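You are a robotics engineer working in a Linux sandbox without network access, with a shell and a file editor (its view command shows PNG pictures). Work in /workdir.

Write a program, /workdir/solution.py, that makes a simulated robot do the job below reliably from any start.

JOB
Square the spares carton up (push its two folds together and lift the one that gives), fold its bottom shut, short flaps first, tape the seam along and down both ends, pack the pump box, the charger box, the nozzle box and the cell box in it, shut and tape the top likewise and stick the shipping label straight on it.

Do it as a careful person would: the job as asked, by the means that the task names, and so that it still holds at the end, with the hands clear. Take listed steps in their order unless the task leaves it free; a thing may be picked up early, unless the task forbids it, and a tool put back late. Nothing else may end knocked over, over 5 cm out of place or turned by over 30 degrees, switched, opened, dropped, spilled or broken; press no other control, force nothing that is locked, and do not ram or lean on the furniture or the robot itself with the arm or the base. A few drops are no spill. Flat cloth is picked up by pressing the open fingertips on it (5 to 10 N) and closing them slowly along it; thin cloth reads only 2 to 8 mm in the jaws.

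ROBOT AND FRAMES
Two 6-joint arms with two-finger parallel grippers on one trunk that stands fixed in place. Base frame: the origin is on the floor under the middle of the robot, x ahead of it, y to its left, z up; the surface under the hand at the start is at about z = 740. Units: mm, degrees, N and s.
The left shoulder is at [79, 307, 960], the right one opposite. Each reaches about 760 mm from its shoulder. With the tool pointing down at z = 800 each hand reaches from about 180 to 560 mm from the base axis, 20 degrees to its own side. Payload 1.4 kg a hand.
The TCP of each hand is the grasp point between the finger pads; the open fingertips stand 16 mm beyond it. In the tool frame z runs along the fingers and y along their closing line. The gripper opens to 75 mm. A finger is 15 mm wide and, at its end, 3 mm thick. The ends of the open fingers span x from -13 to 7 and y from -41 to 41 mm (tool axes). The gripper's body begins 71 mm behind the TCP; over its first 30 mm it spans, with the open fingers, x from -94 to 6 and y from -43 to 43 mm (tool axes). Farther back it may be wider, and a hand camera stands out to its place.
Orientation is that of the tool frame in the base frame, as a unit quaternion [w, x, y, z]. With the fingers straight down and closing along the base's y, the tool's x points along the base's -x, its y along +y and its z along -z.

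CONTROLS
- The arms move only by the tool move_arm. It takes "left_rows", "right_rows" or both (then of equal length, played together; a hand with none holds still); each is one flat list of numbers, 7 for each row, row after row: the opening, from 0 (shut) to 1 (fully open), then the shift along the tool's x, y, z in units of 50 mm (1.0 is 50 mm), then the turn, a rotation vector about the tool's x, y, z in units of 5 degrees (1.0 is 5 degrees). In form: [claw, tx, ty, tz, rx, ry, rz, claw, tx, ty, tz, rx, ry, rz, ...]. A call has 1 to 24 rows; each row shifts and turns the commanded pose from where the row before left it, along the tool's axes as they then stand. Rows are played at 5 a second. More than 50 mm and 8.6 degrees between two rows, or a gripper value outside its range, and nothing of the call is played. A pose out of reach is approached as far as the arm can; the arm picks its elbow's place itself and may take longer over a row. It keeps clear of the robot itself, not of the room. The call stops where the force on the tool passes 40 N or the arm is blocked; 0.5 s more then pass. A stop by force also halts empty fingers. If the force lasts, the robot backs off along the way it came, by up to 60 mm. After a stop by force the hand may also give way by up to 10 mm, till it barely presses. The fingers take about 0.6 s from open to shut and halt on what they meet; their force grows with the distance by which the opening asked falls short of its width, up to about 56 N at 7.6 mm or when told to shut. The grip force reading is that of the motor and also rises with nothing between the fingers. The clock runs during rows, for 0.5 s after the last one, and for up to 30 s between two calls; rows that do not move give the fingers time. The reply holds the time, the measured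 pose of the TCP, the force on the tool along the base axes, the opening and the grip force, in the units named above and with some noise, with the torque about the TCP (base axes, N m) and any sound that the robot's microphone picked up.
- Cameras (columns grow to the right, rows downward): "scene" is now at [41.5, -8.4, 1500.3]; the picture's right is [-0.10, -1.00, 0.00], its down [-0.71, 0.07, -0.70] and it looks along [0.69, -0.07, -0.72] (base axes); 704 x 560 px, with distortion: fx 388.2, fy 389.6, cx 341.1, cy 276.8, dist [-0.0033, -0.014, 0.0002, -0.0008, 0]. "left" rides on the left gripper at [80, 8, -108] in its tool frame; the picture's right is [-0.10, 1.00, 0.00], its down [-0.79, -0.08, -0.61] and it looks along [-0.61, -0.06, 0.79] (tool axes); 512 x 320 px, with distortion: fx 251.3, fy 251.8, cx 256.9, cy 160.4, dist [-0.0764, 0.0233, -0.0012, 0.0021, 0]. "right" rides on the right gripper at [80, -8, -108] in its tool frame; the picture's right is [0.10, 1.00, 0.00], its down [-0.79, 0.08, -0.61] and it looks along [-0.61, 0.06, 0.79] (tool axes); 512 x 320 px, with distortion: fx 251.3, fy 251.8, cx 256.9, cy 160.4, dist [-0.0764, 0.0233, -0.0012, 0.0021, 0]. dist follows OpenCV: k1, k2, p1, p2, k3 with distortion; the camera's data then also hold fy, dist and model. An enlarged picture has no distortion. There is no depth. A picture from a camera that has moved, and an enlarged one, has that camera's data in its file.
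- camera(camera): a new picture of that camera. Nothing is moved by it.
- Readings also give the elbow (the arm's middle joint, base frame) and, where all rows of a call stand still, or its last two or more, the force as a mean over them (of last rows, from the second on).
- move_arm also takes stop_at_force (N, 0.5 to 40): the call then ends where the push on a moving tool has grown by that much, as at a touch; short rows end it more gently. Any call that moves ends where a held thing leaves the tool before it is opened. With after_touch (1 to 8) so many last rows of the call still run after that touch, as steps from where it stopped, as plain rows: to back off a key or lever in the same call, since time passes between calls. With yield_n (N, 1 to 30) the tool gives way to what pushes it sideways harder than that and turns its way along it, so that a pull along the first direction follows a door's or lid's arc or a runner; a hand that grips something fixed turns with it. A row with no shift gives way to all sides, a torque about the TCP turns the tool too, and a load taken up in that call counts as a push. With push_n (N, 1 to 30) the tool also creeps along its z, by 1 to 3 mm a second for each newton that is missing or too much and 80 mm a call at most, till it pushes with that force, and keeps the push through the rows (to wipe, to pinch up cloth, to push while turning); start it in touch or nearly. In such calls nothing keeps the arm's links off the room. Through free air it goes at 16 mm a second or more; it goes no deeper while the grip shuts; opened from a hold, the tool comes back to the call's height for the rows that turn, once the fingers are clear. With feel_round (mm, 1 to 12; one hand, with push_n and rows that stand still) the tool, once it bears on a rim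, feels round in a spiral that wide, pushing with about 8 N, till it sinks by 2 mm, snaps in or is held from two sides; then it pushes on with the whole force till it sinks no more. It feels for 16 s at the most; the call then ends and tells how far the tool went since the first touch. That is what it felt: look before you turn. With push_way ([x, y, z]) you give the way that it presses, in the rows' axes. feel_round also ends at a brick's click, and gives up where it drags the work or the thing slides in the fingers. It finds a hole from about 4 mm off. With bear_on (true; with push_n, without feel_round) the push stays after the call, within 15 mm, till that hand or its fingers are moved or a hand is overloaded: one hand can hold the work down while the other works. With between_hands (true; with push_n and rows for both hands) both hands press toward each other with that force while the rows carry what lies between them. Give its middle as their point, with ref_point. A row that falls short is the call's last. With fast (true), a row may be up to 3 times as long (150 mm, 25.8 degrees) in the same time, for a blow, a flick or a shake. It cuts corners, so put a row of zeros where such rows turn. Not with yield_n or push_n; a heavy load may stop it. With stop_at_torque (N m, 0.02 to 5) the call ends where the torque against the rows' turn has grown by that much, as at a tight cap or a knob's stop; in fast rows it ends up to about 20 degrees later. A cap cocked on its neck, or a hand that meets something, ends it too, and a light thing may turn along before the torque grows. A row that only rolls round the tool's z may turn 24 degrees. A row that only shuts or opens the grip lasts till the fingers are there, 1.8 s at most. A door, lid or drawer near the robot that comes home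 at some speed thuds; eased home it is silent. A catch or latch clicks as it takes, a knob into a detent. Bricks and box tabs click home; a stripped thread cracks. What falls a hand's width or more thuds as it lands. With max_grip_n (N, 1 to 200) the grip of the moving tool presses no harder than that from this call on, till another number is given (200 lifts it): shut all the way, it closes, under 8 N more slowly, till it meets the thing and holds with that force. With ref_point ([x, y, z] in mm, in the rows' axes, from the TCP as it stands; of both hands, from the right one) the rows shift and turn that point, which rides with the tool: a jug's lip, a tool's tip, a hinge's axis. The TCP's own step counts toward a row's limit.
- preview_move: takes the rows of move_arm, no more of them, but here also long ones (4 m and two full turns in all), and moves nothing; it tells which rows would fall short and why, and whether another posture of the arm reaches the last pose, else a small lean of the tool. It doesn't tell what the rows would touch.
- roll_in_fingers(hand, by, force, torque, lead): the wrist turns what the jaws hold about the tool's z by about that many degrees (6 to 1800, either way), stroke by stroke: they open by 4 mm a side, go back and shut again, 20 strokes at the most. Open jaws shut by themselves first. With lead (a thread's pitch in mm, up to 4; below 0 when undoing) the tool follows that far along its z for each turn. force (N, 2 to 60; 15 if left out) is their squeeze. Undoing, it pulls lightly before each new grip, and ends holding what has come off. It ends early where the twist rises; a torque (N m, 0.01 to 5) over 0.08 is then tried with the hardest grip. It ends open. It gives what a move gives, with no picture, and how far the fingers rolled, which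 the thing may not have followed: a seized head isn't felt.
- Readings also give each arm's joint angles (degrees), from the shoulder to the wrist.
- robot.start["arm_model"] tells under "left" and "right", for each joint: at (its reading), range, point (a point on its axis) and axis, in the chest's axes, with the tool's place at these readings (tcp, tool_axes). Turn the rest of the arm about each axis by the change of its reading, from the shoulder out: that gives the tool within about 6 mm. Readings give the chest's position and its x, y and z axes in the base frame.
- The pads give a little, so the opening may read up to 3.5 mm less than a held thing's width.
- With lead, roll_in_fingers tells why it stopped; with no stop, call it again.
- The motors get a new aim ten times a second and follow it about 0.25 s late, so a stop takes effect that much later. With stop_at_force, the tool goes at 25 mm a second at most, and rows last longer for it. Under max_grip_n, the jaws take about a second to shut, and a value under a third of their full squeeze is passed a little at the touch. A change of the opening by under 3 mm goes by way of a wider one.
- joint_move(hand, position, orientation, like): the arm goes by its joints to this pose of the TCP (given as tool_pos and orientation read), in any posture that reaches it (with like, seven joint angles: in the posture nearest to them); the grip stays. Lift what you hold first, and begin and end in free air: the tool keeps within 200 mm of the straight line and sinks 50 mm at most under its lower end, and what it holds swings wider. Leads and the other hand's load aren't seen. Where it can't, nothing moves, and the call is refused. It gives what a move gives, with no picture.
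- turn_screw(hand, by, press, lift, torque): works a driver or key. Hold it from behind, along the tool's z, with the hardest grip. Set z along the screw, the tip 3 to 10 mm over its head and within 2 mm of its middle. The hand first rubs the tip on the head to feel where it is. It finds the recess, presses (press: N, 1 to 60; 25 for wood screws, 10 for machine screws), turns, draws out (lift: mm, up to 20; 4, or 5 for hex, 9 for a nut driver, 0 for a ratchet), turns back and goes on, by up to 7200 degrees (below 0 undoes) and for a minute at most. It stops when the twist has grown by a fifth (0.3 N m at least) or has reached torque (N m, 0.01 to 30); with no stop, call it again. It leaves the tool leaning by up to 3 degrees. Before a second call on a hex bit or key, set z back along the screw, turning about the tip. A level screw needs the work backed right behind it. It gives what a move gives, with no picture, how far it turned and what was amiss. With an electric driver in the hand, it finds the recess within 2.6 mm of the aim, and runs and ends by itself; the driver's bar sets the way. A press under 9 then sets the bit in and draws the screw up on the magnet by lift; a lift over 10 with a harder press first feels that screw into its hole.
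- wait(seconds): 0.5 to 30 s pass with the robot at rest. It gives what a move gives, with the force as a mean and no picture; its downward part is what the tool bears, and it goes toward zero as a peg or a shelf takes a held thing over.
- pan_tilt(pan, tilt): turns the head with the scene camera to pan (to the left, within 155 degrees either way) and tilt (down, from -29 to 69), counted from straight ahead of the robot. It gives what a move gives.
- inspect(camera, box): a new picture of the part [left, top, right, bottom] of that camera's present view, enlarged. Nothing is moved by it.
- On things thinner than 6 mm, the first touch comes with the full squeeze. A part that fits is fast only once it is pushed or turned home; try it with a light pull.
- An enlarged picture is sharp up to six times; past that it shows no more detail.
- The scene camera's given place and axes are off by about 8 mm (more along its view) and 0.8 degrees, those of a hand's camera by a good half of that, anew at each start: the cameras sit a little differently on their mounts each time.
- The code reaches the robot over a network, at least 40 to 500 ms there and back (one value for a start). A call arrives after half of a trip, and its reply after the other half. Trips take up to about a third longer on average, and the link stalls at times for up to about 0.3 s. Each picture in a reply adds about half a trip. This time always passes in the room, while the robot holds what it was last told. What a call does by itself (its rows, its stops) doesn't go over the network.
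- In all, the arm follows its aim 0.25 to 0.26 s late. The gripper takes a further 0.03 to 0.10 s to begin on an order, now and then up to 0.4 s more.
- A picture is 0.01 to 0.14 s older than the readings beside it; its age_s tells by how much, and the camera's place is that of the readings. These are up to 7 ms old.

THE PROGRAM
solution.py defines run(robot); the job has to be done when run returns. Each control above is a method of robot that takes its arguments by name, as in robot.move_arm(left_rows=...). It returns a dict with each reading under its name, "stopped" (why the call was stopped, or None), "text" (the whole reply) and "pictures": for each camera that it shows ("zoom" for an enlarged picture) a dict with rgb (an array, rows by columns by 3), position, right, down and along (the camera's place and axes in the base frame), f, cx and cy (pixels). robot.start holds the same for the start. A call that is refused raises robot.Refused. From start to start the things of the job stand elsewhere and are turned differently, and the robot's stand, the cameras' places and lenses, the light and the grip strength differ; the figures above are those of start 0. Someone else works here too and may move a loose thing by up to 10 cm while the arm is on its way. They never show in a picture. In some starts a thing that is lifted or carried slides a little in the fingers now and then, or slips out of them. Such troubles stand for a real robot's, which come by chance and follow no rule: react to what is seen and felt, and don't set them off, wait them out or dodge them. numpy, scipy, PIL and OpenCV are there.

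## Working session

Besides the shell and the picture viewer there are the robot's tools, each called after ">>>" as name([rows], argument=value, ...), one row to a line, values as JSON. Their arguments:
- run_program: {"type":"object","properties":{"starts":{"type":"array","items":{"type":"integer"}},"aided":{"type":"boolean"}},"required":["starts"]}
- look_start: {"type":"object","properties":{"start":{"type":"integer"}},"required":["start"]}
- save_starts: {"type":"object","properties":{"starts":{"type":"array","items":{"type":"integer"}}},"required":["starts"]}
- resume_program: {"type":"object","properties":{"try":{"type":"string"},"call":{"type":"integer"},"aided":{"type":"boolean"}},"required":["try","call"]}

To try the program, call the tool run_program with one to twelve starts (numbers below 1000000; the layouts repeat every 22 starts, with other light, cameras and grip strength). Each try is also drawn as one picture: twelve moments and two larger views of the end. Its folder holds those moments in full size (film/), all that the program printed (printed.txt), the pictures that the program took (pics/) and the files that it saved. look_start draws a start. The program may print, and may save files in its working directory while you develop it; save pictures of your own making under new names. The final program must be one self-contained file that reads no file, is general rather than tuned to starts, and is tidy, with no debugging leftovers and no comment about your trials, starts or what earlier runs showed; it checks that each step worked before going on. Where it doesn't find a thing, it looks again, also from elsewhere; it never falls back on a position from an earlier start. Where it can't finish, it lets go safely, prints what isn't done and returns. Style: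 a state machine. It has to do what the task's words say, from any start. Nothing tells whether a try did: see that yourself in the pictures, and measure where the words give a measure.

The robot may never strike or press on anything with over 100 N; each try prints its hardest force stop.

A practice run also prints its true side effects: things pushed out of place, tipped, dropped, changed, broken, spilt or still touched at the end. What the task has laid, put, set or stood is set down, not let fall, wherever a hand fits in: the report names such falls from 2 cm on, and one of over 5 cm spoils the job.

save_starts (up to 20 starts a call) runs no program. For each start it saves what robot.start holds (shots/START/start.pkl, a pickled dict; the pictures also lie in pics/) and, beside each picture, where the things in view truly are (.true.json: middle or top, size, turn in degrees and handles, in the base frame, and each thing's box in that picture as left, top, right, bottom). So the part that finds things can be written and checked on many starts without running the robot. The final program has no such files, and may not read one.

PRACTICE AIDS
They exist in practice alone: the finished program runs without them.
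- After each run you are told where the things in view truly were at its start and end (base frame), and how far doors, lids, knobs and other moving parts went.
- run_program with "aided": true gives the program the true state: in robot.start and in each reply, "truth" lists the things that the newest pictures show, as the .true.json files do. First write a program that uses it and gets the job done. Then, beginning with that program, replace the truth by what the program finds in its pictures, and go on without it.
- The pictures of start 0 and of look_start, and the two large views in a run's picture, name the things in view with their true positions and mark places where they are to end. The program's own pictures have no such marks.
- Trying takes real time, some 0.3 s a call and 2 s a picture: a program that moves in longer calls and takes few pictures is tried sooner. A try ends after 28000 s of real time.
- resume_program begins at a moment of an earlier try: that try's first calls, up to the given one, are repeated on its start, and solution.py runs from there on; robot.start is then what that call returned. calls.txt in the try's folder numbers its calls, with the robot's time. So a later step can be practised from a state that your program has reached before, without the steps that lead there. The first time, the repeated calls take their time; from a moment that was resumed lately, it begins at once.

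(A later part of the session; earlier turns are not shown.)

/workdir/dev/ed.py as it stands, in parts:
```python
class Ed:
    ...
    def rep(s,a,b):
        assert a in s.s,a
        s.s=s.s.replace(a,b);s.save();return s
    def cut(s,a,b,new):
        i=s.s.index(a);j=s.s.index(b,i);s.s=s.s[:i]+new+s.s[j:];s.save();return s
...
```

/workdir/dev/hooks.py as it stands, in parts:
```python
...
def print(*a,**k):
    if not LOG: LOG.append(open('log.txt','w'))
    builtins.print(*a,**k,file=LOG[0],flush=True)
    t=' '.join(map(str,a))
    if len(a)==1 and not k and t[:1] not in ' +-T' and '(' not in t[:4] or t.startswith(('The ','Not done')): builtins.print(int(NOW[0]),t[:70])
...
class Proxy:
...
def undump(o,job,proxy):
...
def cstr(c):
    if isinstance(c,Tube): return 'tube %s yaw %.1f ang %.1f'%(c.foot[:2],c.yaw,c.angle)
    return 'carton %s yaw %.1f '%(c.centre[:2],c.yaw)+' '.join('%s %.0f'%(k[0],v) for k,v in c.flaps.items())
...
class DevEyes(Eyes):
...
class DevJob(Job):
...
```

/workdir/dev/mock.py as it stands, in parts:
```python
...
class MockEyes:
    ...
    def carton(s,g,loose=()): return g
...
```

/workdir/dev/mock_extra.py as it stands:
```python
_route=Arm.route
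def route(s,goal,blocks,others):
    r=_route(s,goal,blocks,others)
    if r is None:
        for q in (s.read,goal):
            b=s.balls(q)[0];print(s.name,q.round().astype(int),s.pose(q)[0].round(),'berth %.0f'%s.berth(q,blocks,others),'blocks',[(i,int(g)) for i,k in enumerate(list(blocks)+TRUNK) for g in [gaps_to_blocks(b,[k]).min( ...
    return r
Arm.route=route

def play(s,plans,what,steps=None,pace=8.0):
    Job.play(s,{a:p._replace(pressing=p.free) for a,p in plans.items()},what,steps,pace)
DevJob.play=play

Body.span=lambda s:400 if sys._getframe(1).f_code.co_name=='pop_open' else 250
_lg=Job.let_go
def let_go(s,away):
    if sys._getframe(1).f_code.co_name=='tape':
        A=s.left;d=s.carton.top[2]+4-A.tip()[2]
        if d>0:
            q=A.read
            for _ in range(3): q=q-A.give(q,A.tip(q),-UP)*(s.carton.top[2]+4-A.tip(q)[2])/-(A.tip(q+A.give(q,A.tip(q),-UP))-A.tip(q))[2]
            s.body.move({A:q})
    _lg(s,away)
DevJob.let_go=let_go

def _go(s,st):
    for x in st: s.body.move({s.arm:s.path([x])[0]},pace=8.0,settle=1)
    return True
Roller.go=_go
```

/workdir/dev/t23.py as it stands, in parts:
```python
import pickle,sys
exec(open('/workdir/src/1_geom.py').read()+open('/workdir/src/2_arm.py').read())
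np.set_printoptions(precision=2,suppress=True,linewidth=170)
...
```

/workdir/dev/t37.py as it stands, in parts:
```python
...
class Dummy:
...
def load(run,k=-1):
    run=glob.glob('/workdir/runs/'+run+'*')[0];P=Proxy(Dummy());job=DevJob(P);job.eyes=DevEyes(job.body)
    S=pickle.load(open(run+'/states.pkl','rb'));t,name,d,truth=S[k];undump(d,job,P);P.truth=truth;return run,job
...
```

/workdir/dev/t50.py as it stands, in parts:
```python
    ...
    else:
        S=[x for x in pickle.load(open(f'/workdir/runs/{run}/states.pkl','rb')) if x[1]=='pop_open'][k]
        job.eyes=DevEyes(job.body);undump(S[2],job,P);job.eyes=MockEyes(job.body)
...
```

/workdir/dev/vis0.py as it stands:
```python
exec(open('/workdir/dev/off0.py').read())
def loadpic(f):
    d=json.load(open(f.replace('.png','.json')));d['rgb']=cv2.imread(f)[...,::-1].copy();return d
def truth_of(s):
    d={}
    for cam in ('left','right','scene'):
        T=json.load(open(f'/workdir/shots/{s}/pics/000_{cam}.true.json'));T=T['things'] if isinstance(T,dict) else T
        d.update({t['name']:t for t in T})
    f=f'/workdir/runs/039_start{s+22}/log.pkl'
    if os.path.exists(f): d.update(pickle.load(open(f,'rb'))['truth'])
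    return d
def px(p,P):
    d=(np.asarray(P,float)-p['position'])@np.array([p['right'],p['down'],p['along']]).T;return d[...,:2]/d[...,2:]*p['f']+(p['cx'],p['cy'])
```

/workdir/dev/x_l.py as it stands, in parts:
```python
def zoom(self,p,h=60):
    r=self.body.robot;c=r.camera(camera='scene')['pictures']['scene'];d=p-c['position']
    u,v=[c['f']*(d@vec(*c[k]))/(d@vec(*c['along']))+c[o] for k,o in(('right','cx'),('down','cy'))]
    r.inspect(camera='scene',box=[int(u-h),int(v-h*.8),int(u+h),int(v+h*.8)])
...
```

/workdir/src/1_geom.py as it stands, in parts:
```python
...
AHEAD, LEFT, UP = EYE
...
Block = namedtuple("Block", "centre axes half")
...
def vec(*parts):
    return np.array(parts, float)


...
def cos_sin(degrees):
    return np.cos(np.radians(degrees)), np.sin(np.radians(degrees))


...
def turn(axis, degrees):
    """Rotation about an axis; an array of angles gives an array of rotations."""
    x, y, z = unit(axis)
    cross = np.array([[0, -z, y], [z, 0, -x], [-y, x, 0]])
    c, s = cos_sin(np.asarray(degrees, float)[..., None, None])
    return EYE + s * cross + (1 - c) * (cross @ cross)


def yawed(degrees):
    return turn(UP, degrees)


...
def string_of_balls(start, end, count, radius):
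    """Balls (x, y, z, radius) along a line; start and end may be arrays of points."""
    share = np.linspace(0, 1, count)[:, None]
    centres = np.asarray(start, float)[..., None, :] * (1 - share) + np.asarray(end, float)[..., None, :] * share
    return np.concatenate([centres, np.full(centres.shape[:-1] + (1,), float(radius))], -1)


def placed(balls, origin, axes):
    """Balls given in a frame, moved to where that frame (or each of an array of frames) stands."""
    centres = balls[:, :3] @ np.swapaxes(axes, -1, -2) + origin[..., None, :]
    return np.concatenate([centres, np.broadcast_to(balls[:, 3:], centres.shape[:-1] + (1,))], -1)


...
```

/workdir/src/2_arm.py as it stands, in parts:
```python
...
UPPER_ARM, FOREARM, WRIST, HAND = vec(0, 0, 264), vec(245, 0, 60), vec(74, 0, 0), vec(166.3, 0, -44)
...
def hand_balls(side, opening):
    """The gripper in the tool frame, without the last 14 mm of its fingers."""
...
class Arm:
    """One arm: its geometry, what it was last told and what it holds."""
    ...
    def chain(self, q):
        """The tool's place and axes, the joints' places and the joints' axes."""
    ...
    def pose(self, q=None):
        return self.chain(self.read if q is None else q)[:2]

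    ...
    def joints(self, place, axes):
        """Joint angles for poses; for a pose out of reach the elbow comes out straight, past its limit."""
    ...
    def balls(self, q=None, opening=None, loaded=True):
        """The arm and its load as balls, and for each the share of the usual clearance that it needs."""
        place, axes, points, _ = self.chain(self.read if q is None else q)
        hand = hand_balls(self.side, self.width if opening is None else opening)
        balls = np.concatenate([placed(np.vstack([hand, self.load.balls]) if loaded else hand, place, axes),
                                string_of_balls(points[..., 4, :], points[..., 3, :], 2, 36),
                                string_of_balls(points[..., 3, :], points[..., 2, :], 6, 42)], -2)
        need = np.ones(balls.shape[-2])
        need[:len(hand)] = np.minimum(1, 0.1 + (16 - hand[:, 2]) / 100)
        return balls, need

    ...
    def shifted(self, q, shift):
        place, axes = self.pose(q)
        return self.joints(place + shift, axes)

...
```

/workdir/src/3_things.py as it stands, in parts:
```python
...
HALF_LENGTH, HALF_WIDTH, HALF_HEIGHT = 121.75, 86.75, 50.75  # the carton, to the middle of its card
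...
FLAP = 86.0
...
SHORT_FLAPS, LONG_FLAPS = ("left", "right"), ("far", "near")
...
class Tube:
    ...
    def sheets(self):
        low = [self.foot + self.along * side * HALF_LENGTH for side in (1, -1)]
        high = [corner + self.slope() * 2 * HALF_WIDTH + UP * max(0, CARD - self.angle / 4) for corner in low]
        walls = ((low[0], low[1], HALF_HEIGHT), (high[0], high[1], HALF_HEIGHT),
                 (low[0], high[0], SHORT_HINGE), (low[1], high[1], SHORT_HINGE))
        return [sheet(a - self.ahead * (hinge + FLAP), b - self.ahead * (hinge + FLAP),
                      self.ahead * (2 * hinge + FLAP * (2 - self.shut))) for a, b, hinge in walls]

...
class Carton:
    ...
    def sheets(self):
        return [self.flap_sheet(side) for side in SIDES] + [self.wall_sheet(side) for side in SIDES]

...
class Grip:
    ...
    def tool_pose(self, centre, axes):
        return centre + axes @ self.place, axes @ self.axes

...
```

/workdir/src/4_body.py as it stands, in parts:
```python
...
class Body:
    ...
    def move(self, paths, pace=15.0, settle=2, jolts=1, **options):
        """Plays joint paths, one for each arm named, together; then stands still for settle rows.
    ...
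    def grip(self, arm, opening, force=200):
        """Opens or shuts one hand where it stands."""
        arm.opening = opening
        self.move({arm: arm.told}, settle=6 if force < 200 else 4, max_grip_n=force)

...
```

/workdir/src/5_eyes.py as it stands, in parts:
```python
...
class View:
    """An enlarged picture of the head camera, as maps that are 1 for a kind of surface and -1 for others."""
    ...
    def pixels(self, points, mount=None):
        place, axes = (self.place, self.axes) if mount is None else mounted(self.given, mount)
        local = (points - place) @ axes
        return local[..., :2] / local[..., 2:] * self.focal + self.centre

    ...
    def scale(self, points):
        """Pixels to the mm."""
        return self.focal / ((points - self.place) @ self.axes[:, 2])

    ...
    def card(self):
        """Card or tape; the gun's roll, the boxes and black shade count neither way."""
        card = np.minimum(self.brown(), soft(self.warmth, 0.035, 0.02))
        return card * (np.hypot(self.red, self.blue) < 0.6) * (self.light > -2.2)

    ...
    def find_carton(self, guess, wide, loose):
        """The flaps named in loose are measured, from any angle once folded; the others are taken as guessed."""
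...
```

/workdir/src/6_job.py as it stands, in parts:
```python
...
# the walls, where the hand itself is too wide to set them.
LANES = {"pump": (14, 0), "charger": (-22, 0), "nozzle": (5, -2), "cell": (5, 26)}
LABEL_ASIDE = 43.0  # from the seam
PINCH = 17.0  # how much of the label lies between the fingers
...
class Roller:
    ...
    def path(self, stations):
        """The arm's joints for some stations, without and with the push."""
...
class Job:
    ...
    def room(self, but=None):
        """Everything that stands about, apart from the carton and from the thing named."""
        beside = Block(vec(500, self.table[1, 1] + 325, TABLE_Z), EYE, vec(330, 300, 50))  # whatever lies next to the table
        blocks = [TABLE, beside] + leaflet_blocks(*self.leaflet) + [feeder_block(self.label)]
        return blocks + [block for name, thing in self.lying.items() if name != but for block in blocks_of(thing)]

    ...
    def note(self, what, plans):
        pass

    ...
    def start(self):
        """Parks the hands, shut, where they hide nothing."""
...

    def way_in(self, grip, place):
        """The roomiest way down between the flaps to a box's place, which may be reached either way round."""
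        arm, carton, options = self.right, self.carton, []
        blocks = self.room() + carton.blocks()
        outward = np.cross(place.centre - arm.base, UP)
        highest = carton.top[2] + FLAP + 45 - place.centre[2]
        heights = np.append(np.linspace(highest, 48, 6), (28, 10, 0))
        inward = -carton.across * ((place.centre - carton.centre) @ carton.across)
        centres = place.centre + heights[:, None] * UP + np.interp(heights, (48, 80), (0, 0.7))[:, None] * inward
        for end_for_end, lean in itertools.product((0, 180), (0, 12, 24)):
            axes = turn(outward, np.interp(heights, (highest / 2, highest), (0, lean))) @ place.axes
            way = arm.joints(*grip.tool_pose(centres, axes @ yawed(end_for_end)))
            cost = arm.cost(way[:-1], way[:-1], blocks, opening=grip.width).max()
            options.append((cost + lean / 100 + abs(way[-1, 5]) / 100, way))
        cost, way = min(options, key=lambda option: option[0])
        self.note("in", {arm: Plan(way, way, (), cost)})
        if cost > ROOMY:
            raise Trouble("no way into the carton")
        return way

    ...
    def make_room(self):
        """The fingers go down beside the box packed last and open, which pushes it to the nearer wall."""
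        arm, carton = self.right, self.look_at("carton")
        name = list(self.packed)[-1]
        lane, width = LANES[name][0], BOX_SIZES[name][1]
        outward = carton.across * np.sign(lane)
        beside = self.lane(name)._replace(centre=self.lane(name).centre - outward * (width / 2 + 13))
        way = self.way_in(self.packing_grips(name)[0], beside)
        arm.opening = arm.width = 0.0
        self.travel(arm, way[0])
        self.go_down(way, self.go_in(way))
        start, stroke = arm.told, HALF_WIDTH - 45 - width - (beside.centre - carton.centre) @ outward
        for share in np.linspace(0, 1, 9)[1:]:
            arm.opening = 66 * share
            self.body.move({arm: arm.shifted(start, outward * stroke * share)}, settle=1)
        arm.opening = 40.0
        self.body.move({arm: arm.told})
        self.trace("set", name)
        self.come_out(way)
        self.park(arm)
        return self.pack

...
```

View /tmp/m.png

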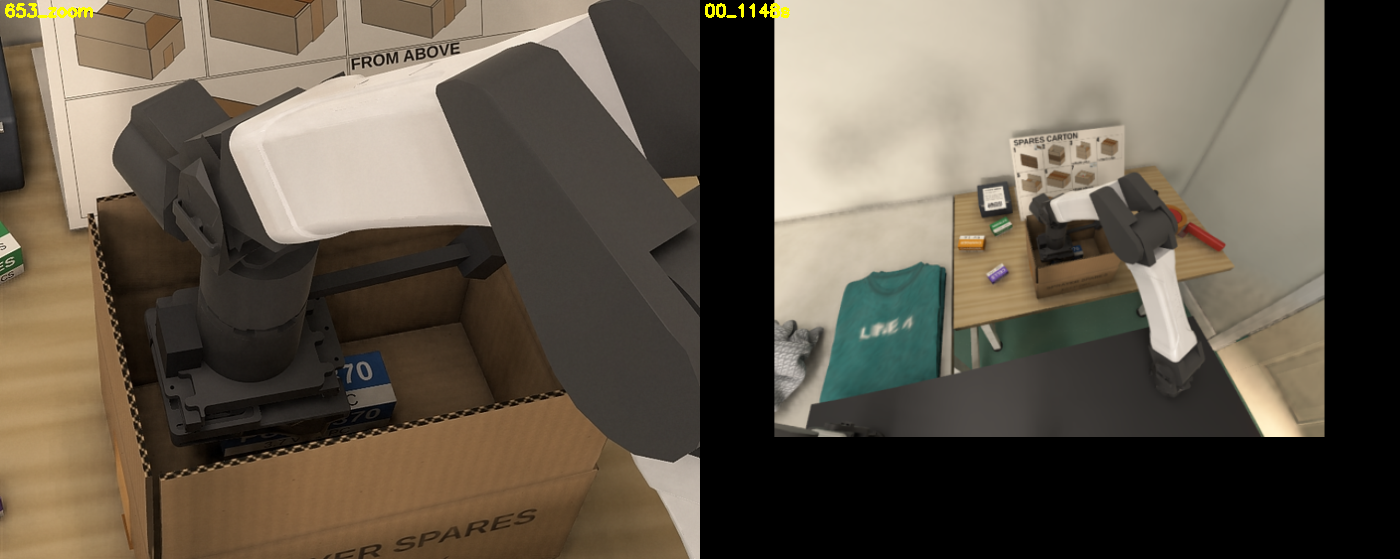

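```bash
cd /workdir && cat dev/t52.py; cat dev/see.py | head -30
```

```text
import sys,glob,pickle,json,os
exec(''.join(open(f).read() for f in sorted(glob.glob('/workdir/src/[0-9]*.py'))))
np.set_printoptions(precision=2,suppress=True,linewidth=200)
def shot(n):
    d=pickle.load(open(f'/workdir/shots/{n}/start.pkl','rb'));p=dict(d['pictures']['scene'])
    K=np.array([[p['f'],0,p['cx']],[0,p['fy'],p['cy']],[0,0,1]]);K2=K.copy();K2[1,1]=p['f']
    p['rgb']=cv2.undistort(p['rgb'],K,np.array(p['dist']),None,K2)
    t=json.load(open(f'/workdir/shots/{n}/pics/000_scene.true.json'));t=t['things'] if isinstance(t,dict) else t
    v=View(p,np.zeros(6),None)
    for a in('left','right'):
        A=Arm(a);A.read=np.delete(np.array(d[a+'_joint angles'],float),2);v.hide(A.balls()[0])
    return v,{x['name']:x for x in t},p
def runpic(f):
    from PIL import Image
    p=json.load(open(f[:-4]+'.json'));p['rgb']=np.array(Image.open(f).convert('RGB'));return View(p,np.zeros(6),None),p
if __name__=='__main__':
  for n in sorted(os.listdir('/workdir/shots'),key=int):
    v,T,p=shot(n);out=[n,vec(*v.tone)]
    for k in BOX_SIZES:
        t=T.get(k+' box')
        if not t: out.append('-');continue
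        b=box_block(k,*t['centre'][:2],t['yaw']);m=(v.outline([box_corners(b)])*v.clear)>0
        c=vec(*COLOURS[k]);sh=(v.red*c[0]+v.blue*c[1])/(c@c);s=m&(sh>0.5)
        out.append('%.2f %.2f (%.2f)'%(np.median(v.red[s]),np.median(v.blue[s]),(v.coloured(k)[m]>0).mean()) if s.sum()>30 else '-')
    print(*out,sep=' | ')
"""see.py files... : overlay of found (yellow) and true (green)"""
exec(open('/workdir/dev/t37.py').read().split("\nif __name__")[0])
def loadsee(f):
    g,c,T,mount,tone,z,clear=pickle.load(open(f,'rb'));P=Proxy(Dummy());P.truth=T
    g,c=undump(g,None,P) if g is None else U(g),U(c);v=View(z,mount,tone);v.clear=clear.astype(np.float32)
    try: t=true_carton(P,g or c)
    except Exception as e: t=None
    return g,c,t,v,z
class J: body=eyes=None
def U(o): return undump(o,J,None)
def draw(im,v,c,col,d=0):
    for s in c.sheets(): cv2.polylines(im,[(v.pixels(s+d)*16).astype(np.int32)],True,col,1,cv2.LINE_AA,4)
if __name__=='__main__':
    out=[]
    for f in sys.argv[1:]:
        g,c,t,v,z=loadsee(f);im=z['rgb'].copy();im2=im.copy();draw(im,v,c,(255,255,0));out+=[im2,im]
    cv2.imwrite('/tmp/m.png',np.vstack([np.hstack(out[i:i+2]) for i in range(0,len(out),2)])[...,::-1])
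```

```bash
cd /workdir && cat > dev/t60.py <<'E'
exec(open('/workdir/dev/t37.py').read().split("\nif __name__")[0])
from PIL import Image
import json
def loadjob(run,k=-1):
    sv=pickle.load(open(f'/workdir/runs/{run}/states.pkl','rb'))
    t,name,d,truth=sv[k] if isinstance(k,int) else [x for x in sv if x[1]==k[0]][k[1]]
    P=Proxy(Dummy());job=DevJob(P);job.eyes=DevEyes(job.body);undump(d,job,P);P.truth=truth;return job
def pic(f,job):
    p=json.load(open(f[:-4]+'.json'));p['rgb']=np.array(Image.open(f).convert('RGB'));return View(p,job.eyes.mount,job.eyes.tone),p['rgb'].copy()
if __name__=='__main__':
    job=loadjob('082_start103',0 if 0 else ('pack',1));v,im=pic('/workdir/runs/082_start103/pics/653_zoom.png',job)
    im=cv2.resize(im,None,fx=2,fy=2);im=(255*(im/255.)**.6).astype(np.uint8)
    R=job.right;q=vec(21.6,39,98.7,36.7,89.4,-69.4);place,axes,pts,lines=R.chain(q)
    P=lambda p:tuple((v.pixels(p)*2).astype(int).tolist())
    ax=lines[4]*np.sign(lines[4][0]);print(pts[4],ax,lines[3])
    for d in range(-40,101,20):
        ring=pts[4]+ax*d+28*np.array([turn(ax,a)@lines[3] for a in range(0,360,15)])
        cv2.polylines(im,[(v.pixels(ring)*2).astype(np.int32)],True,(255,255,0) if d else (255,0,0),1);cv2.putText(im,str(d),P(pts[4]+ax*d),0,.5,(0,255,0))
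    for s in job.carton.sheets(): cv2.polylines(im,[(v.pixels(s)*2).astype(np.int32)],True,(0,255,255),1)
    cv2.circle(im,P(pts[3]),6,(255,0,0),-1)
    cv2.imwrite('/tmp/m.png',im[:800,100:1100,::-1])
E
OMP_NUM_THREADS=1 python3 dev/t60.py
```

```text
Traceback (most recent call last):
  File "/workdir/dev/t60.py", line 11, in <module>
    job=loadjob('082_start103',0 if 0 else ('pack',1));v,im=pic('/workdir/runs/082_start103/pics/653_zoom.png',job)
  File "/workdir/dev/t60.py", line 6, in loadjob
    t,name,d,truth=sv[k] if isinstance(k,int) else [x for x in sv if x[1]==k[0]][k[1]]
                                                   ~~~~~~~~~~~~~~~~~~~~~~~~~~~~~^^^^^^
IndexError: list index out of range
```

```bash
cd /workdir && sed -i "s/loadjob('082_start103',0 if 0 else ('pack',1))/loadjob('080_start103',('pack',1))/" dev/t60.py && OMP_NUM_THREADS=1 python3 dev/t60.py
```

```text
(no output)
```

```bash
cd /workdir && ls -la /tmp/m.png; sed -n 1,30p dev/t37.py | cut -c1-200
```

```text
-rw-r--r-- 1 agent agent 844655 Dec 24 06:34 /tmp/m.png
exec(open('/workdir/dev/vis0.py').read())
exec(open('/workdir/dev/hooks.py').read())
class Dummy:
    def __init__(s): s.start={n+'_joint angles':[0]*7 for n in('left','right')}|{n+'_grip_width':0 for n in('left','right')};s.Refused=Exception
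def load(run,k=-1):
    run=glob.glob('/workdir/runs/'+run+'*')[0];P=Proxy(Dummy());job=DevJob(P);job.eyes=DevEyes(job.body)
    S=pickle.load(open(run+'/states.pkl','rb'));t,name,d,truth=S[k];undump(d,job,P);P.truth=truth;return run,job
def zooms(run): return [loadpic(f)|dict(file=f) for f in sorted(glob.glob(run+'/pics/*zoom.png'))]
if __name__=='__main__':
    run,job=load(sys.argv[1]);Z=[z for z in zooms(run)];out=[];E=job.eyes
    for arm,q,given,ray,on in E.sightings:
        p,R=Arm(arm.name).pose(q);tip=p+R@FINGERTIP
        z=min((z for z in Z if z['f']>1500),key=lambda z:np.linalg.norm(px(z,tip)-(352,280)))
        v=View(z,E.mount,E.tone);pix=ray*v.focal+v.centre;im=z['rgb'].copy();p,R=arm.pose(q)
        cv2.polylines(im,[cv2.convexHull((v.pixels(p+FINGER_CONE@R.T)*16).astype(np.int32))],True,(255,255,0),1,cv2.LINE_AA,4)
        cv2.circle(im,pix.astype(int).tolist(),2,(255,0,0),-1);u,w=pix.astype(int);out.append(cv2.getRectSubPix(im,(170,170),(int(u),int(w))))
        print(arm.name[0],on*1,q.round(),tip.round(),((v.pixels(p+R@FINGERTIP)-pix)/v.scale(p)),'%.1f'%v.scale(p))
    out+=[out[0]*0]*(-len(out)%6);cv2.imwrite('/tmp/m.png',np.vstack([np.hstack(out[i:i+6]) for i in range(0,len(out),6)])[...,::-1])
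```

View /tmp/m.png

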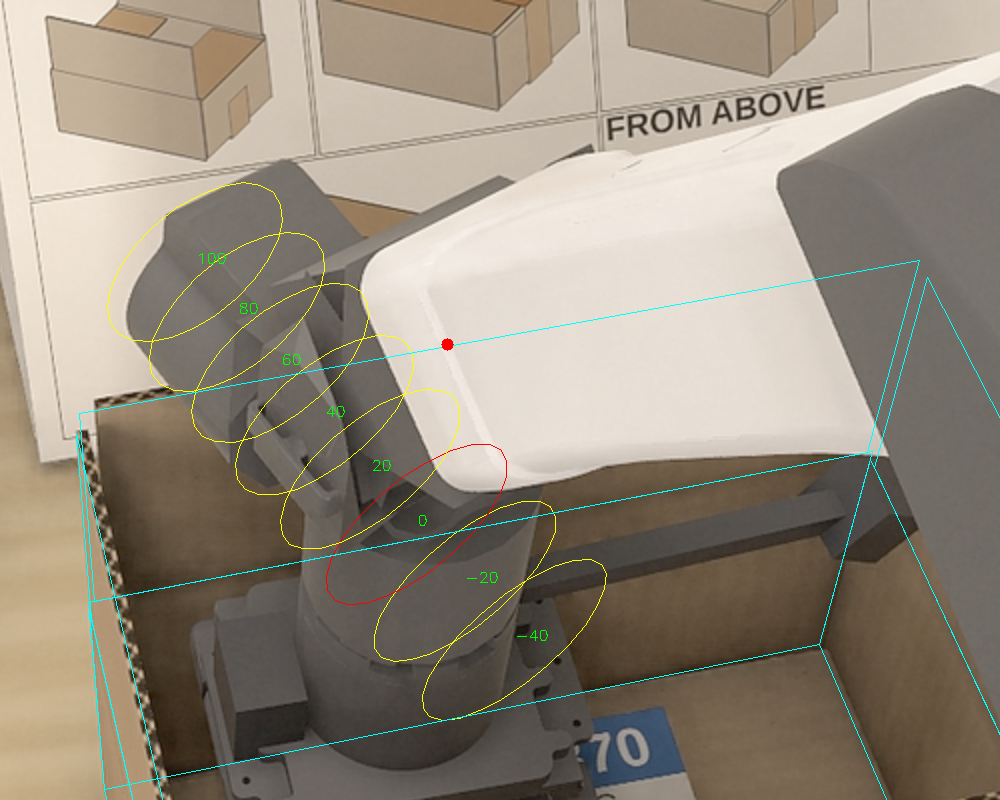

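```bash
cd /workdir && cat dev/ed.py && python3 - <<'E'
import sys;sys.path.insert(0,'dev')
from ed import Ed
e=Ed('src/2_arm.py')
e.rep('''        place, axes, points, _ = self.chain(self.read if q is None else q)
        hand = hand_balls(self.side, self.width if opening is None else opening)
        balls = np.concatenate([placed(np.vstack([hand, self.load.balls]) if loaded else hand, place, axes),
                                string_of_balls(points[..., 4, :], points[..., 3, :], 2, 36),
                                string_of_balls(points[..., 3, :], points[..., 2, :], 6, 42)], -2)
''','''        place, axes, points, lines = self.chain(self.read if q is None else q)
        hand = hand_balls(self.side, self.width if opening is None else opening)
        elbow, wrist, knuckle = (points[..., k, :] for k in (2, 3, 4))
        motor = lines[..., 4, :] * self.side  # the fifth joint's motor stands out this way
        balls = np.concatenate([placed(np.vstack([hand, self.load.balls]) if loaded else hand, place, axes),
                                string_of_balls(knuckle + motor * 46, knuckle + motor * 72, 2, 31),
                                string_of_balls(knuckle, wrist, 2, 36), string_of_balls(wrist, elbow, 6, 42)], -2)
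''')
E
cat > dev/t61.py <<'E'
exec(open('/workdir/dev/t60.py').read().split("\nif __name__")[0])
job=loadjob('080_start103',('pack',1));v,im=pic('/workdir/runs/082_start103/pics/653_zoom.png',job)
im=(255*(im/255.)**.6).astype(np.uint8)
R=job.right;q=vec(21.6,39,98.7,36.7,89.4,-69.4);B=R.balls(q,35.)[0]
def dr(v,im,B):
    for b in B: cv2.circle(im,v.pixels(b[:3]).astype(int).tolist(),int(max(1,b[3]*v.scale(b[:3]))),(255,255,0),1)
dr(v,im,B)
d=pickle.load(open('/workdir/shots/0/start.pkl','rb'));p=dict(d['pictures']['scene']);v2=View(p,np.zeros(6),(0,0,0));im2=(255*(p['rgb']/255.)**.6).astype(np.uint8)
for a in('left','right'):
    A=Arm(a);A.read=np.delete(np.array(d[a+'_joint angles'],float),2);dr(v2,im2,A.balls()[0])
cv2.imwrite('/tmp/m.png',np.hstack([im,im2])[...,::-1])
E
OMP_NUM_THREADS=1 python3 dev/t61.py && echo ok
```

```text
class Ed:
    def __init__(s,p): s.p='/workdir/'+p;s.s=open(s.p).read()
    def rep(s,a,b):
        assert a in s.s,a
        s.s=s.s.replace(a,b);s.save();return s
    def cut(s,a,b,new):
        i=s.s.index(a);j=s.s.index(b,i);s.s=s.s[:i]+new+s.s[j:];s.save();return s
    def save(s): open(s.p,'w').write(s.s)Traceback (most recent call last):
  File "/workdir/dev/t61.py", line 11, in <module>
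    cv2.imwrite('/tmp/m.png',np.hstack([im,im2])[...,::-1])
                             ~~~~~~~~~^^^^^^^^^^
    return _nx.concatenate(arrs, 1, dtype=dtype, casting=casting)
           ~~~~~~~~~~~~~~~^^^^^^^^^^^^^^^^^^^^^^^^^^^^^^^^^^^^^^^
ValueError: all the input array dimensions except for the concatenation axis must match exactly, but along dimension 0, the array at index 0 has size 563 and the array at index 1 has size 560
```

```bash
cd /workdir && sed -i 's/np.hstack(\[im,im2\])/np.hstack([im[:560],im2])/' dev/t61.py && OMP_NUM_THREADS=1 python3 dev/t61.py && echo ok
```

```text
ok
```

View /tmp/m.png

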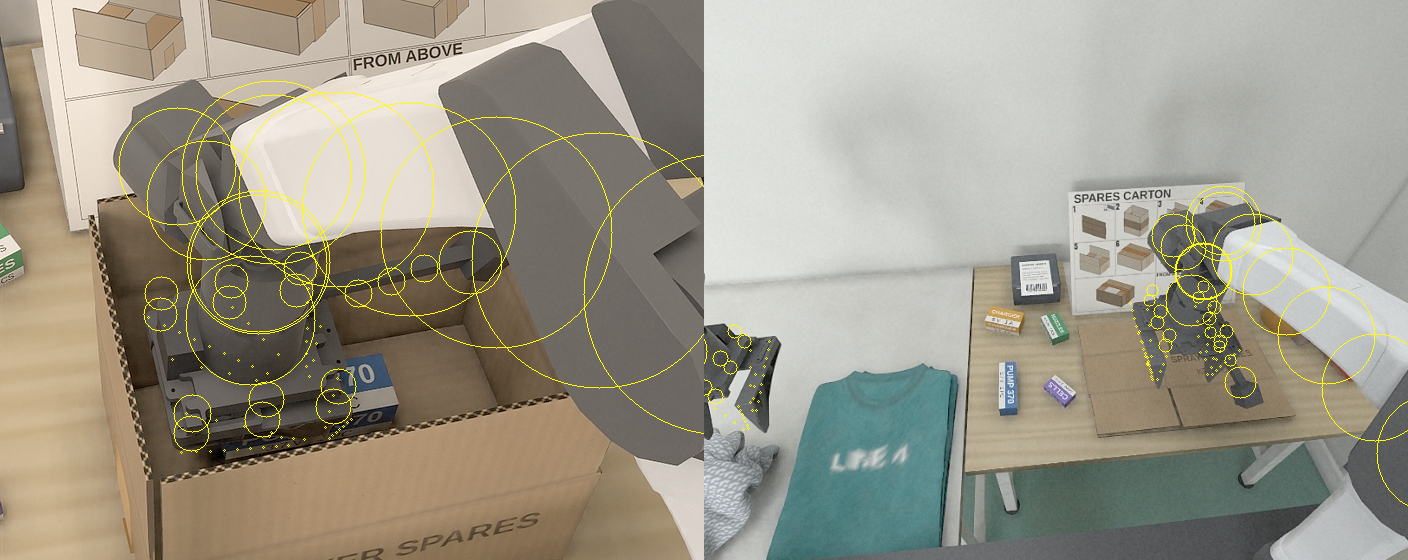

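```bash
cd /workdir && cat > dev/t62.py <<'E'
exec(open('/workdir/dev/t60.py').read().split("\nif __name__")[0])
import os
rows=[]
for n in os.listdir('/workdir/shots'):
    d=pickle.load(open(f'/workdir/shots/{n}/start.pkl','rb'));p=dict(d['pictures']['scene']);v=View(p,np.zeros(6),(0,0,0))
    A=Arm('left');A.read=np.delete(np.array(d['left_joint angles'],float),2);w=A.chain(A.read)[2][3]
    rows.append((v.pixels(w)[0],n))
rows.sort();out=[]
for n,a in ((rows[-1][1],'left'),('0','right')):
    d=pickle.load(open(f'/workdir/shots/{n}/start.pkl','rb'));p=dict(d['pictures']['scene']);v=View(p,np.zeros(6),(0,0,0));im=cv2.resize((255*(p['rgb']/255.)**.6).astype(np.uint8),None,fx=2,fy=2,interpolation=cv2.INTER_CUBIC)
    A=Arm(a);A.read=np.delete(np.array(d[a+'_joint angles'],float),2)
    for b in A.balls()[0]:
        if b[3]>20: cv2.circle(im,(v.pixels(b[:3])*2).astype(int).tolist(),int(2*max(1,b[3]*v.scale(b[:3]))),(255,255,0),1)
    _,_,pts,L=A.chain(A.read)
    for k in range(-80,81,20): cv2.circle(im,(v.pixels(pts[3]+L[3]*k)*2).astype(int).tolist(),3,(255,0,0),-1)
    u,w=(v.pixels(pts[3])*2).astype(int);out.append(cv2.getRectSubPix(im,(600,500),(int(np.clip(u,300,1108)),int(w)+80)))
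cv2.imwrite('/tmp/m.png',np.hstack(out)[...,::-1]);builtins.print(rows[-3:])
E
OMP_NUM_THREADS=1 python3 dev/t62.py
```

```text
[(np.float64(230.453330128483), '15'), (np.float64(232.16898248947865), '21'), (np.float64(233.2917416003272), '13')]
```

View /tmp/m.png

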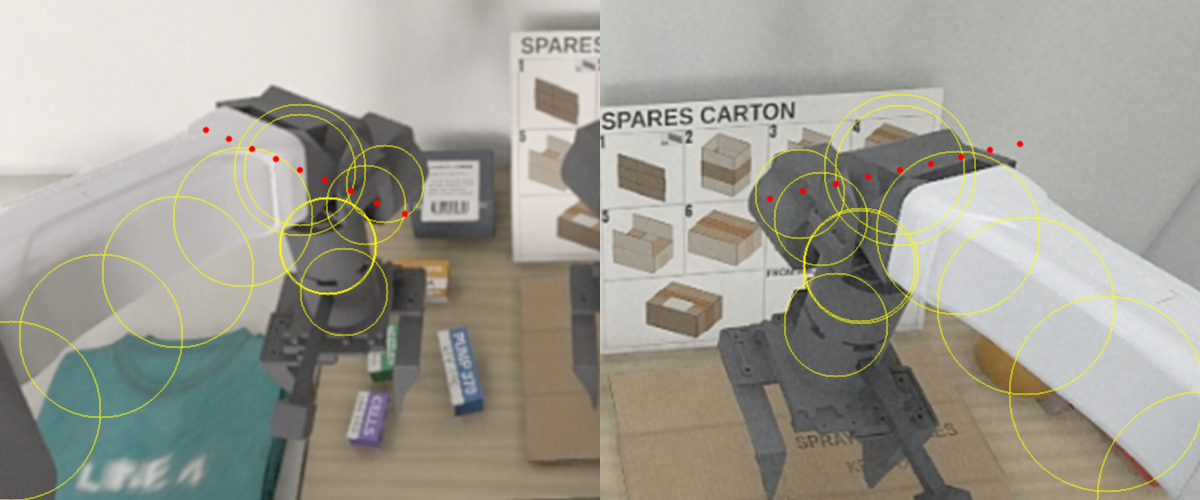

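```bash
cd /workdir && python3 - <<'E'
import sys;sys.path.insert(0,'dev')
from ed import Ed
e=Ed('src/2_arm.py')
e.cut('''        elbow, wrist, knuckle = (points''','''        need = np.ones(balls''','''        elbow, wrist, knuckle = (points[..., k, :] for k in (2, 3, 4))
        outward, upward = lines[..., 3, :] * self.side, lines[..., 4, :] * self.side  # the wrist's motors stand out so
        balls = np.concatenate([placed(np.vstack([hand, self.load.balls]) if loaded else hand, place, axes),
                                string_of_balls(knuckle + upward * 46, knuckle + upward * 72, 2, 31),
                                string_of_balls(knuckle, wrist + outward * 32, 2, 35),
                                string_of_balls(wrist, elbow + np.cross(wrist - elbow, lines[..., 3, :]) / 6, 6, 42)], -2)
''')
e=Ed('src/6_job.py')
e.rep('''LANES = {"pump": (14, 0),''','''LANES = {"pump": (10, 0),''')
e.rep('''LABEL_ASIDE = 43.0''','''WRIST_LANE = -26.0  # the hand leans so that the wrist keeps to this lane, with its motor short of the far flap
LABEL_ASIDE = 43.0''')
e.cut('''    def way_in(self''','''        cost, way = min(options, key=lambda option: option[0])
        self.note("in"''','''    def leaning(self, place):
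        """A box's place in the carton, tipped on its near edge as the leaning hand holds it there."""
        across = (place.centre - self.carton.centre) @ self.carton.across
        lean = math.degrees(math.atan2(across - WRIST_LANE, HAND[0]))
        return Block(place.centre + UP * place.half[1] * abs(cos_sin(lean)[1]),
                     turn(self.carton.along, -lean) @ place.axes, place.half)

    def way_in(self, grip, place):
        """The roomiest way down between the flaps to a box's place, which may be reached either way round."""
        arm, carton, place, options = self.right, self.carton, self.leaning(place), []
        blocks = self.room() + carton.blocks()
        outward = np.cross(place.centre - arm.base, UP)
        highest = carton.top[2] + FLAP + 45 - place.centre[2]
        heights = np.append(np.linspace(highest, 48, 6), (28, 10, 0))
        inward = -carton.across * ((place.centre - carton.centre) @ carton.across)
        centres = place.centre + heights[:, None] * UP + np.interp(heights, (48, 80), (0, 0.5))[:, None] * inward
        for end_for_end, lean in itertools.product((0, 180), (0, 12, 24)):
            axes = turn(outward, np.interp(heights, (highest / 2, highest), (0, lean))) @ place.axes
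            way = arm.joints(*grip.tool_pose(centres, axes @ yawed(end_for_end)))
            cost = arm.cost(way[:-1], way[:-1], blocks, opening=grip.width).max()
            options.append((cost + lean / 100 + abs(way[-1, 5]) / 100, way))
''')
e.rep('''            self.body.move({arm: arm.shifted(start, outward * stroke * share)}, settle=1)
''','''            place, axes = arm.pose(start)
            swing = turn(carton.across @ turn(UP, -90), -math.degrees(stroke * share * np.sign(lane) / HAND[0]))
            self.body.move({arm: arm.joints(place + outward * stroke * share, swing @ axes)}, settle=1)
''')
e.rep('''            place, axes = arm.pose(start)
            swing = turn(carton.across @ turn(UP, -90), -math.degrees(stroke * share * np.sign(lane) / HAND[0]))
''','''            swing = turn(np.cross(outward, UP), math.degrees(stroke * share / HAND[0]))
''')
e.rep('''        start, stroke = arm.told, HALF_WIDTH - 45 - width - (beside.centre - carton.centre) @ outward
''','''        place, axes = arm.pose(arm.told)
        stroke = HALF_WIDTH - 45 - width - (beside.centre - carton.centre) @ outward
''')
E
cat dev/mock.py | head -70
```

```text
"""kinematic mock: python3 mock.py layouts... ; uses ../solution.py (dev build)"""
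import sys,json,pickle,os,time,io,contextlib
os.chdir('/tmp');exec(compile(open('/workdir/solution.py').read(),'solution.py','exec'))
def layout(s):
    d={}
    for cam in ('left','right','scene'):
        T=json.load(open(f'/workdir/shots/{s}/pics/000_{cam}.true.json'));T=T['things'] if isinstance(T,dict) else T
        d.update({t['name']:t for t in T})
    f=f'/workdir/runs/039_start{s+22}/log.pkl'
    if os.path.exists(f): d.update(pickle.load(open(f,'rb'))['truth'])
    tb=true_carton(type('P',(),dict(truth={k:dict(v,at=0) for k,v in d.items()}))(),Tube(0,0,0,0))
    sh=d.get('folded teal t-shirt',dict(centre=[257,446]))['centre'];sx=round((sh[0]-7)/50)*50+7;sy=round((sh[1]+4)/50)*50-4
    d.setdefault('carton leaflet',dict(name='carton leaflet',centre=[sx+382,sy-631,873],yaw=-90))
    d.setdefault('red tape gun',dict(name='red tape gun',centre=[tb.foot[0]+69+(60 if s==8 else 0),tb.foot[1]-406,769],yaw=10))
    return d,tb
class Mock:
    class Refused(Exception): pass
    def __init__(s,lay):
        s.A={n:Arm(n) for n in('left','right')};st=pickle.load(open(f'/workdir/shots/{lay}/start.pkl','rb'))
        s.q={n:np.delete(np.array(st[n+'_joint angles']),2) for n in s.A};s.w={n:75. for n in s.A};s.t=0;s.held={n:False for n in s.A};s.truth,s.tube=layout(lay);s.start=s.reply();s.start['truth']=list(s.truth.values())
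    def reply(s):
        r=dict(t=round(s.t,1),stopped=None,text='',heard='rip')
        for n in s.A: r[n+'_joint angles']=np.insert(s.q[n],2,0).tolist();r[n+'_grip_width']=s.w[n]
        return r
    def move_arm(s,**k):
        for n,A in s.A.items():
            if n+'_rows' in k:
                p,R=A.pose(s.q[n]);rows=np.reshape(k[n+'_rows'],(-1,7));assert len(rows)<=24
                for r in rows:
                    assert np.linalg.norm(r[1:4])<=1 and np.linalg.norm(r[4:])*5<=8.6 and 0<=r[0]<=1,r
                    p=p+R@r[1:4]*50;R=R@rotation_of(r[4:]*5)
                s.q[n]=A.joints(p,R);s.w[n]=r[0]*75 if r[0] else (s.w[n]-26 if 'max_grip_n' in k else s.w[n] if s.held[n] else 0);s.held[n]=not r[0] and(s.held[n] or 'max_grip_n' in k)
                if 'max_grip_n' in k and not r[0]: pass
        s.t+=len(rows)*.2+.7;return s.reply()
    def wait(s,seconds): s.t+=seconds;return s.reply()
    def __getattr__(s,k): return lambda **kw:s.reply()
class MockEyes:
    def __init__(s,body):
        s.body=body;s.T=body.robot.r.truth;s.sightings=[];s.wide=type('W',(),dict(place=vec(41,-8,1500)))
    def xy(s,n,d=0): return (*s.T[n]['centre'][:2],s.T[n]['yaw']+d)
    def table(s):
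        x,y,yaw=s.xy('carton leaflet',90);x-=100;return (x,y,yaw),np.array([[x-345,y-460],[x,y+455]])
    def label(s,g): return label_block(*s.xy('shipping label',90))
    def carton(s,g,loose=()): return g
    def tube(s,g): return g or s.body.robot.r.tube
    def missing(s,things): return []
    def taped(s,c): return True
    def grip_on_gun(s,a): return TAPING_GRIP
    def still_there(s,c): return False
    def box(s,n,g,but=()): return g or box_block(n,*s.xy(n+' box'))
    def stuck_label(s,c): return Block(c.top+c.across*LABEL_ASIDE,yawed(c.yaw-90),vec(57,38,0))
    def packed_box(s,n,g,c): return g
    def gun(s,g): return g or Gun(*s.xy('red tape gun'))
    def sight(s,arm,on=False): s.sightings.append((on,));return True
    def calibrate(s): return 30
if os.path.exists('/workdir/dev/mock_extra.py'): exec(open('/workdir/dev/mock_extra.py').read())
def go(lay):
    P=Proxy(Mock(lay));job=DevJob(P);job.eyes=MockEyes(job.body);state=job.start;job.sink=lambda *a:True;out=[];t0=time.time();job.trace=lambda *a:None;job.mock=True
    job.note=(lambda w,p:(max(x.cost for x in p.values())>1.6 or w in('drag',os.environ.get('W'))) and out.append('%s:%s'%(w,'/'.join('%.1f'%min(x.cost,99) for x in sorted(p.items(),key=lambda i:i[0].name) for x in x[1:])))) if len(LAYS)>1 else job.note
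    globals()['print']=builtins.print
    if len(LAYS)>1: globals()['print']=lambda *a,**k:out.append('<'+' '.join(map(str,a)).replace(' is in the way','').replace('the ','')+'>')
    try:
        for _ in range(150):
            if not state or state.__name__==UNTIL: break
            if job.visits[state.__name__]>14: raise Trouble('loop')
            state=job.step(state)
    except (Trouble,Halt) as e: out.append('TROUBLE %s %s'%(state.__name__,e))
    __import__('builtins').print(lay,job.spot,'%ds %dcalls %.0fcpu'%(P.t,P.n,time.time()-t0),' '.join(out),flush=True)
LAYS=[int(a) for a in sys.argv[1:]] or list(range(22))
if __name__=='__main__':
```

```bash
cd /workdir && export OMP_NUM_THREADS=1 OPENBLAS_NUM_THREADS=1 && python3 dev/build.py RECOVER=3 && cp solution.py /tmp/sol_mock.py && (W=in python3 dev/mock.py 0 1 2 3 4 5 6 7 8 9 10 > /tmp/mockA.txt 2>&1 &) ; sleep 2; cd /workdir; grep -n -B1 -A12 "== stand" runs/080_start100/log.txt | cut -c1-200 | tail -22; ls runs/080_start100/pics | tail -50 | grep png | head -8
```

```text
59-  see tube [ 494.4 -141.4] yaw -1.2 ang 94.4 err [0 0 0 1]
60:== stand 484
61-  see tube [ 494.7 -143. ] yaw -1.0 ang 94.8 err [ 1 -2  0  1]
62-  plan carry l 0.11 (-77,7)-(-96,13) r 0.24 (78,18)-(75,15)
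63-    carry 0 l[-0.5 -5.8  0.4] r[ 0.4  7.5 -0.1] [495.0, -139.0, 742.0] y-91 t0 lw=90.1
64-    carry 1 l[-0.9 -4.8  1.5] r[0.5 7.3 0.2] [494.0, -138.0, 758.0] y-90 t1 lw=89.6
65-    carry 2 l[-0.6 -5.1  0.7] r[ 0.8  7.3 -0.2] [463.0, -140.0, 787.0] y-90 t14 lw=88.7
66-    carry 3 l[ 0.1 -5.8  1. ] r[1.4 7.  0.4] [431.0, -141.0, 815.0] y-89 t27 lw=88.5
67-    carry 4 l[ 0.1 -6.   0.8] r[1.  6.8 0.2] [404.0, -143.0, 841.0] y-89 t40 lw=88.6
68-    carry 5 l[ 0.2 -5.7  1.1] r[0.3 7.  0.2] [379.0, -147.0, 865.0] y-88 t53 lw=88.5
69-    carry 6 l[-0.3 -5.4  1.3] r[ 1.7  7.9 -0.3] [359.0, -151.0, 883.0] y-88 t64 lw=90.1
70-    carry 7 l[-0.  -6.2  1.5] r[ 1.7  7.7 -0.5] [340.0, -153.0, 894.0] y-88 t77 lw=90.2
71-    carry 8 l[ 0.4 -6.3  0.6] r[ 1.2  7.5 -0.4] [327.0, -156.0, 898.0] y-88 t91 lw=90.3
72-    carry 9 l[-0.1 -6.  -0.7] r[ 1.4  7.9 -0.7] [327.0, -155.0, 878.0] y-88 t90 lw=89.7
438_zoom.png
441_scene.png
442_zoom.png
443_zoom.png
444_zoom.png
445_zoom.png
446_zoom.png
447_zoom.png
```

```bash
cd /workdir && export OMP_NUM_THREADS=1 && tail -12 runs/080_start100/log.txt | cut -c1-200; cat > dev/t63.py <<'E'
exec(open('/workdir/dev/t60.py').read().split("\nif __name__")[0])
job=loadjob('080_start100',('fold_short',0))
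n=sum(1 for l in open('/workdir/runs/080_start100/calls.txt') if 'inspect' in l and float(l.split()[1])<=[x[0] for x in pickle.load(open('/workdir/runs/080_start100/states.pkl','rb')) if x[1]=='fold_short'][0])
f=sorted(glob.glob('/workdir/runs/080_start100/pics/*zoom.png'))[n+1]
v,im=pic(f,job);c,sure=v.find_carton(job.carton,False,SHORT_FLAPS);builtins.print(f,cstr(c),sure,job.eyes.tone)
m=np.dstack([((v.card()+1)*127).astype(np.uint8)]*3);w=np.dstack([np.clip(v.warmth*1500+50,0,255).astype(np.uint8)]*3)
for s in c.sheets(): cv2.polylines(m,[(v.pixels(s)).astype(np.int32)],True,(255,0,0),1)
cv2.imwrite('/tmp/m.png',cv2.resize(np.hstack([im,m,w])[...,::-1],None,fx=.7,fy=.7))
E
python3 dev/t63.py
```

```text
    carry 7 l[-0.  -6.2  1.5] r[ 1.7  7.7 -0.5] [340.0, -153.0, 894.0] y-88 t77 lw=90.2
    carry 8 l[ 0.4 -6.3  0.6] r[ 1.2  7.5 -0.4] [327.0, -156.0, 898.0] y-88 t91 lw=90.3
    carry 9 l[-0.1 -6.  -0.7] r[ 1.4  7.9 -0.7] [327.0, -155.0, 878.0] y-88 t90 lw=89.7
== fold_short 535
fold_short: the carton is not to be seen
== fold_short 559
fold_short: the carton is not to be seen
== fold_short 590
fold_short: the carton is not to be seen
== fold_short 621
fold_short: the carton is not to be seen
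HALT
/workdir/runs/080_start100/pics/352_zoom.png carton [ 413.4 -149.6] yaw 1.9 l 4 r -2 f 0 n 0 0.6710457586282454 (0.008000469207763677, -0.06395309448242187, 4.4120893478393555)
```

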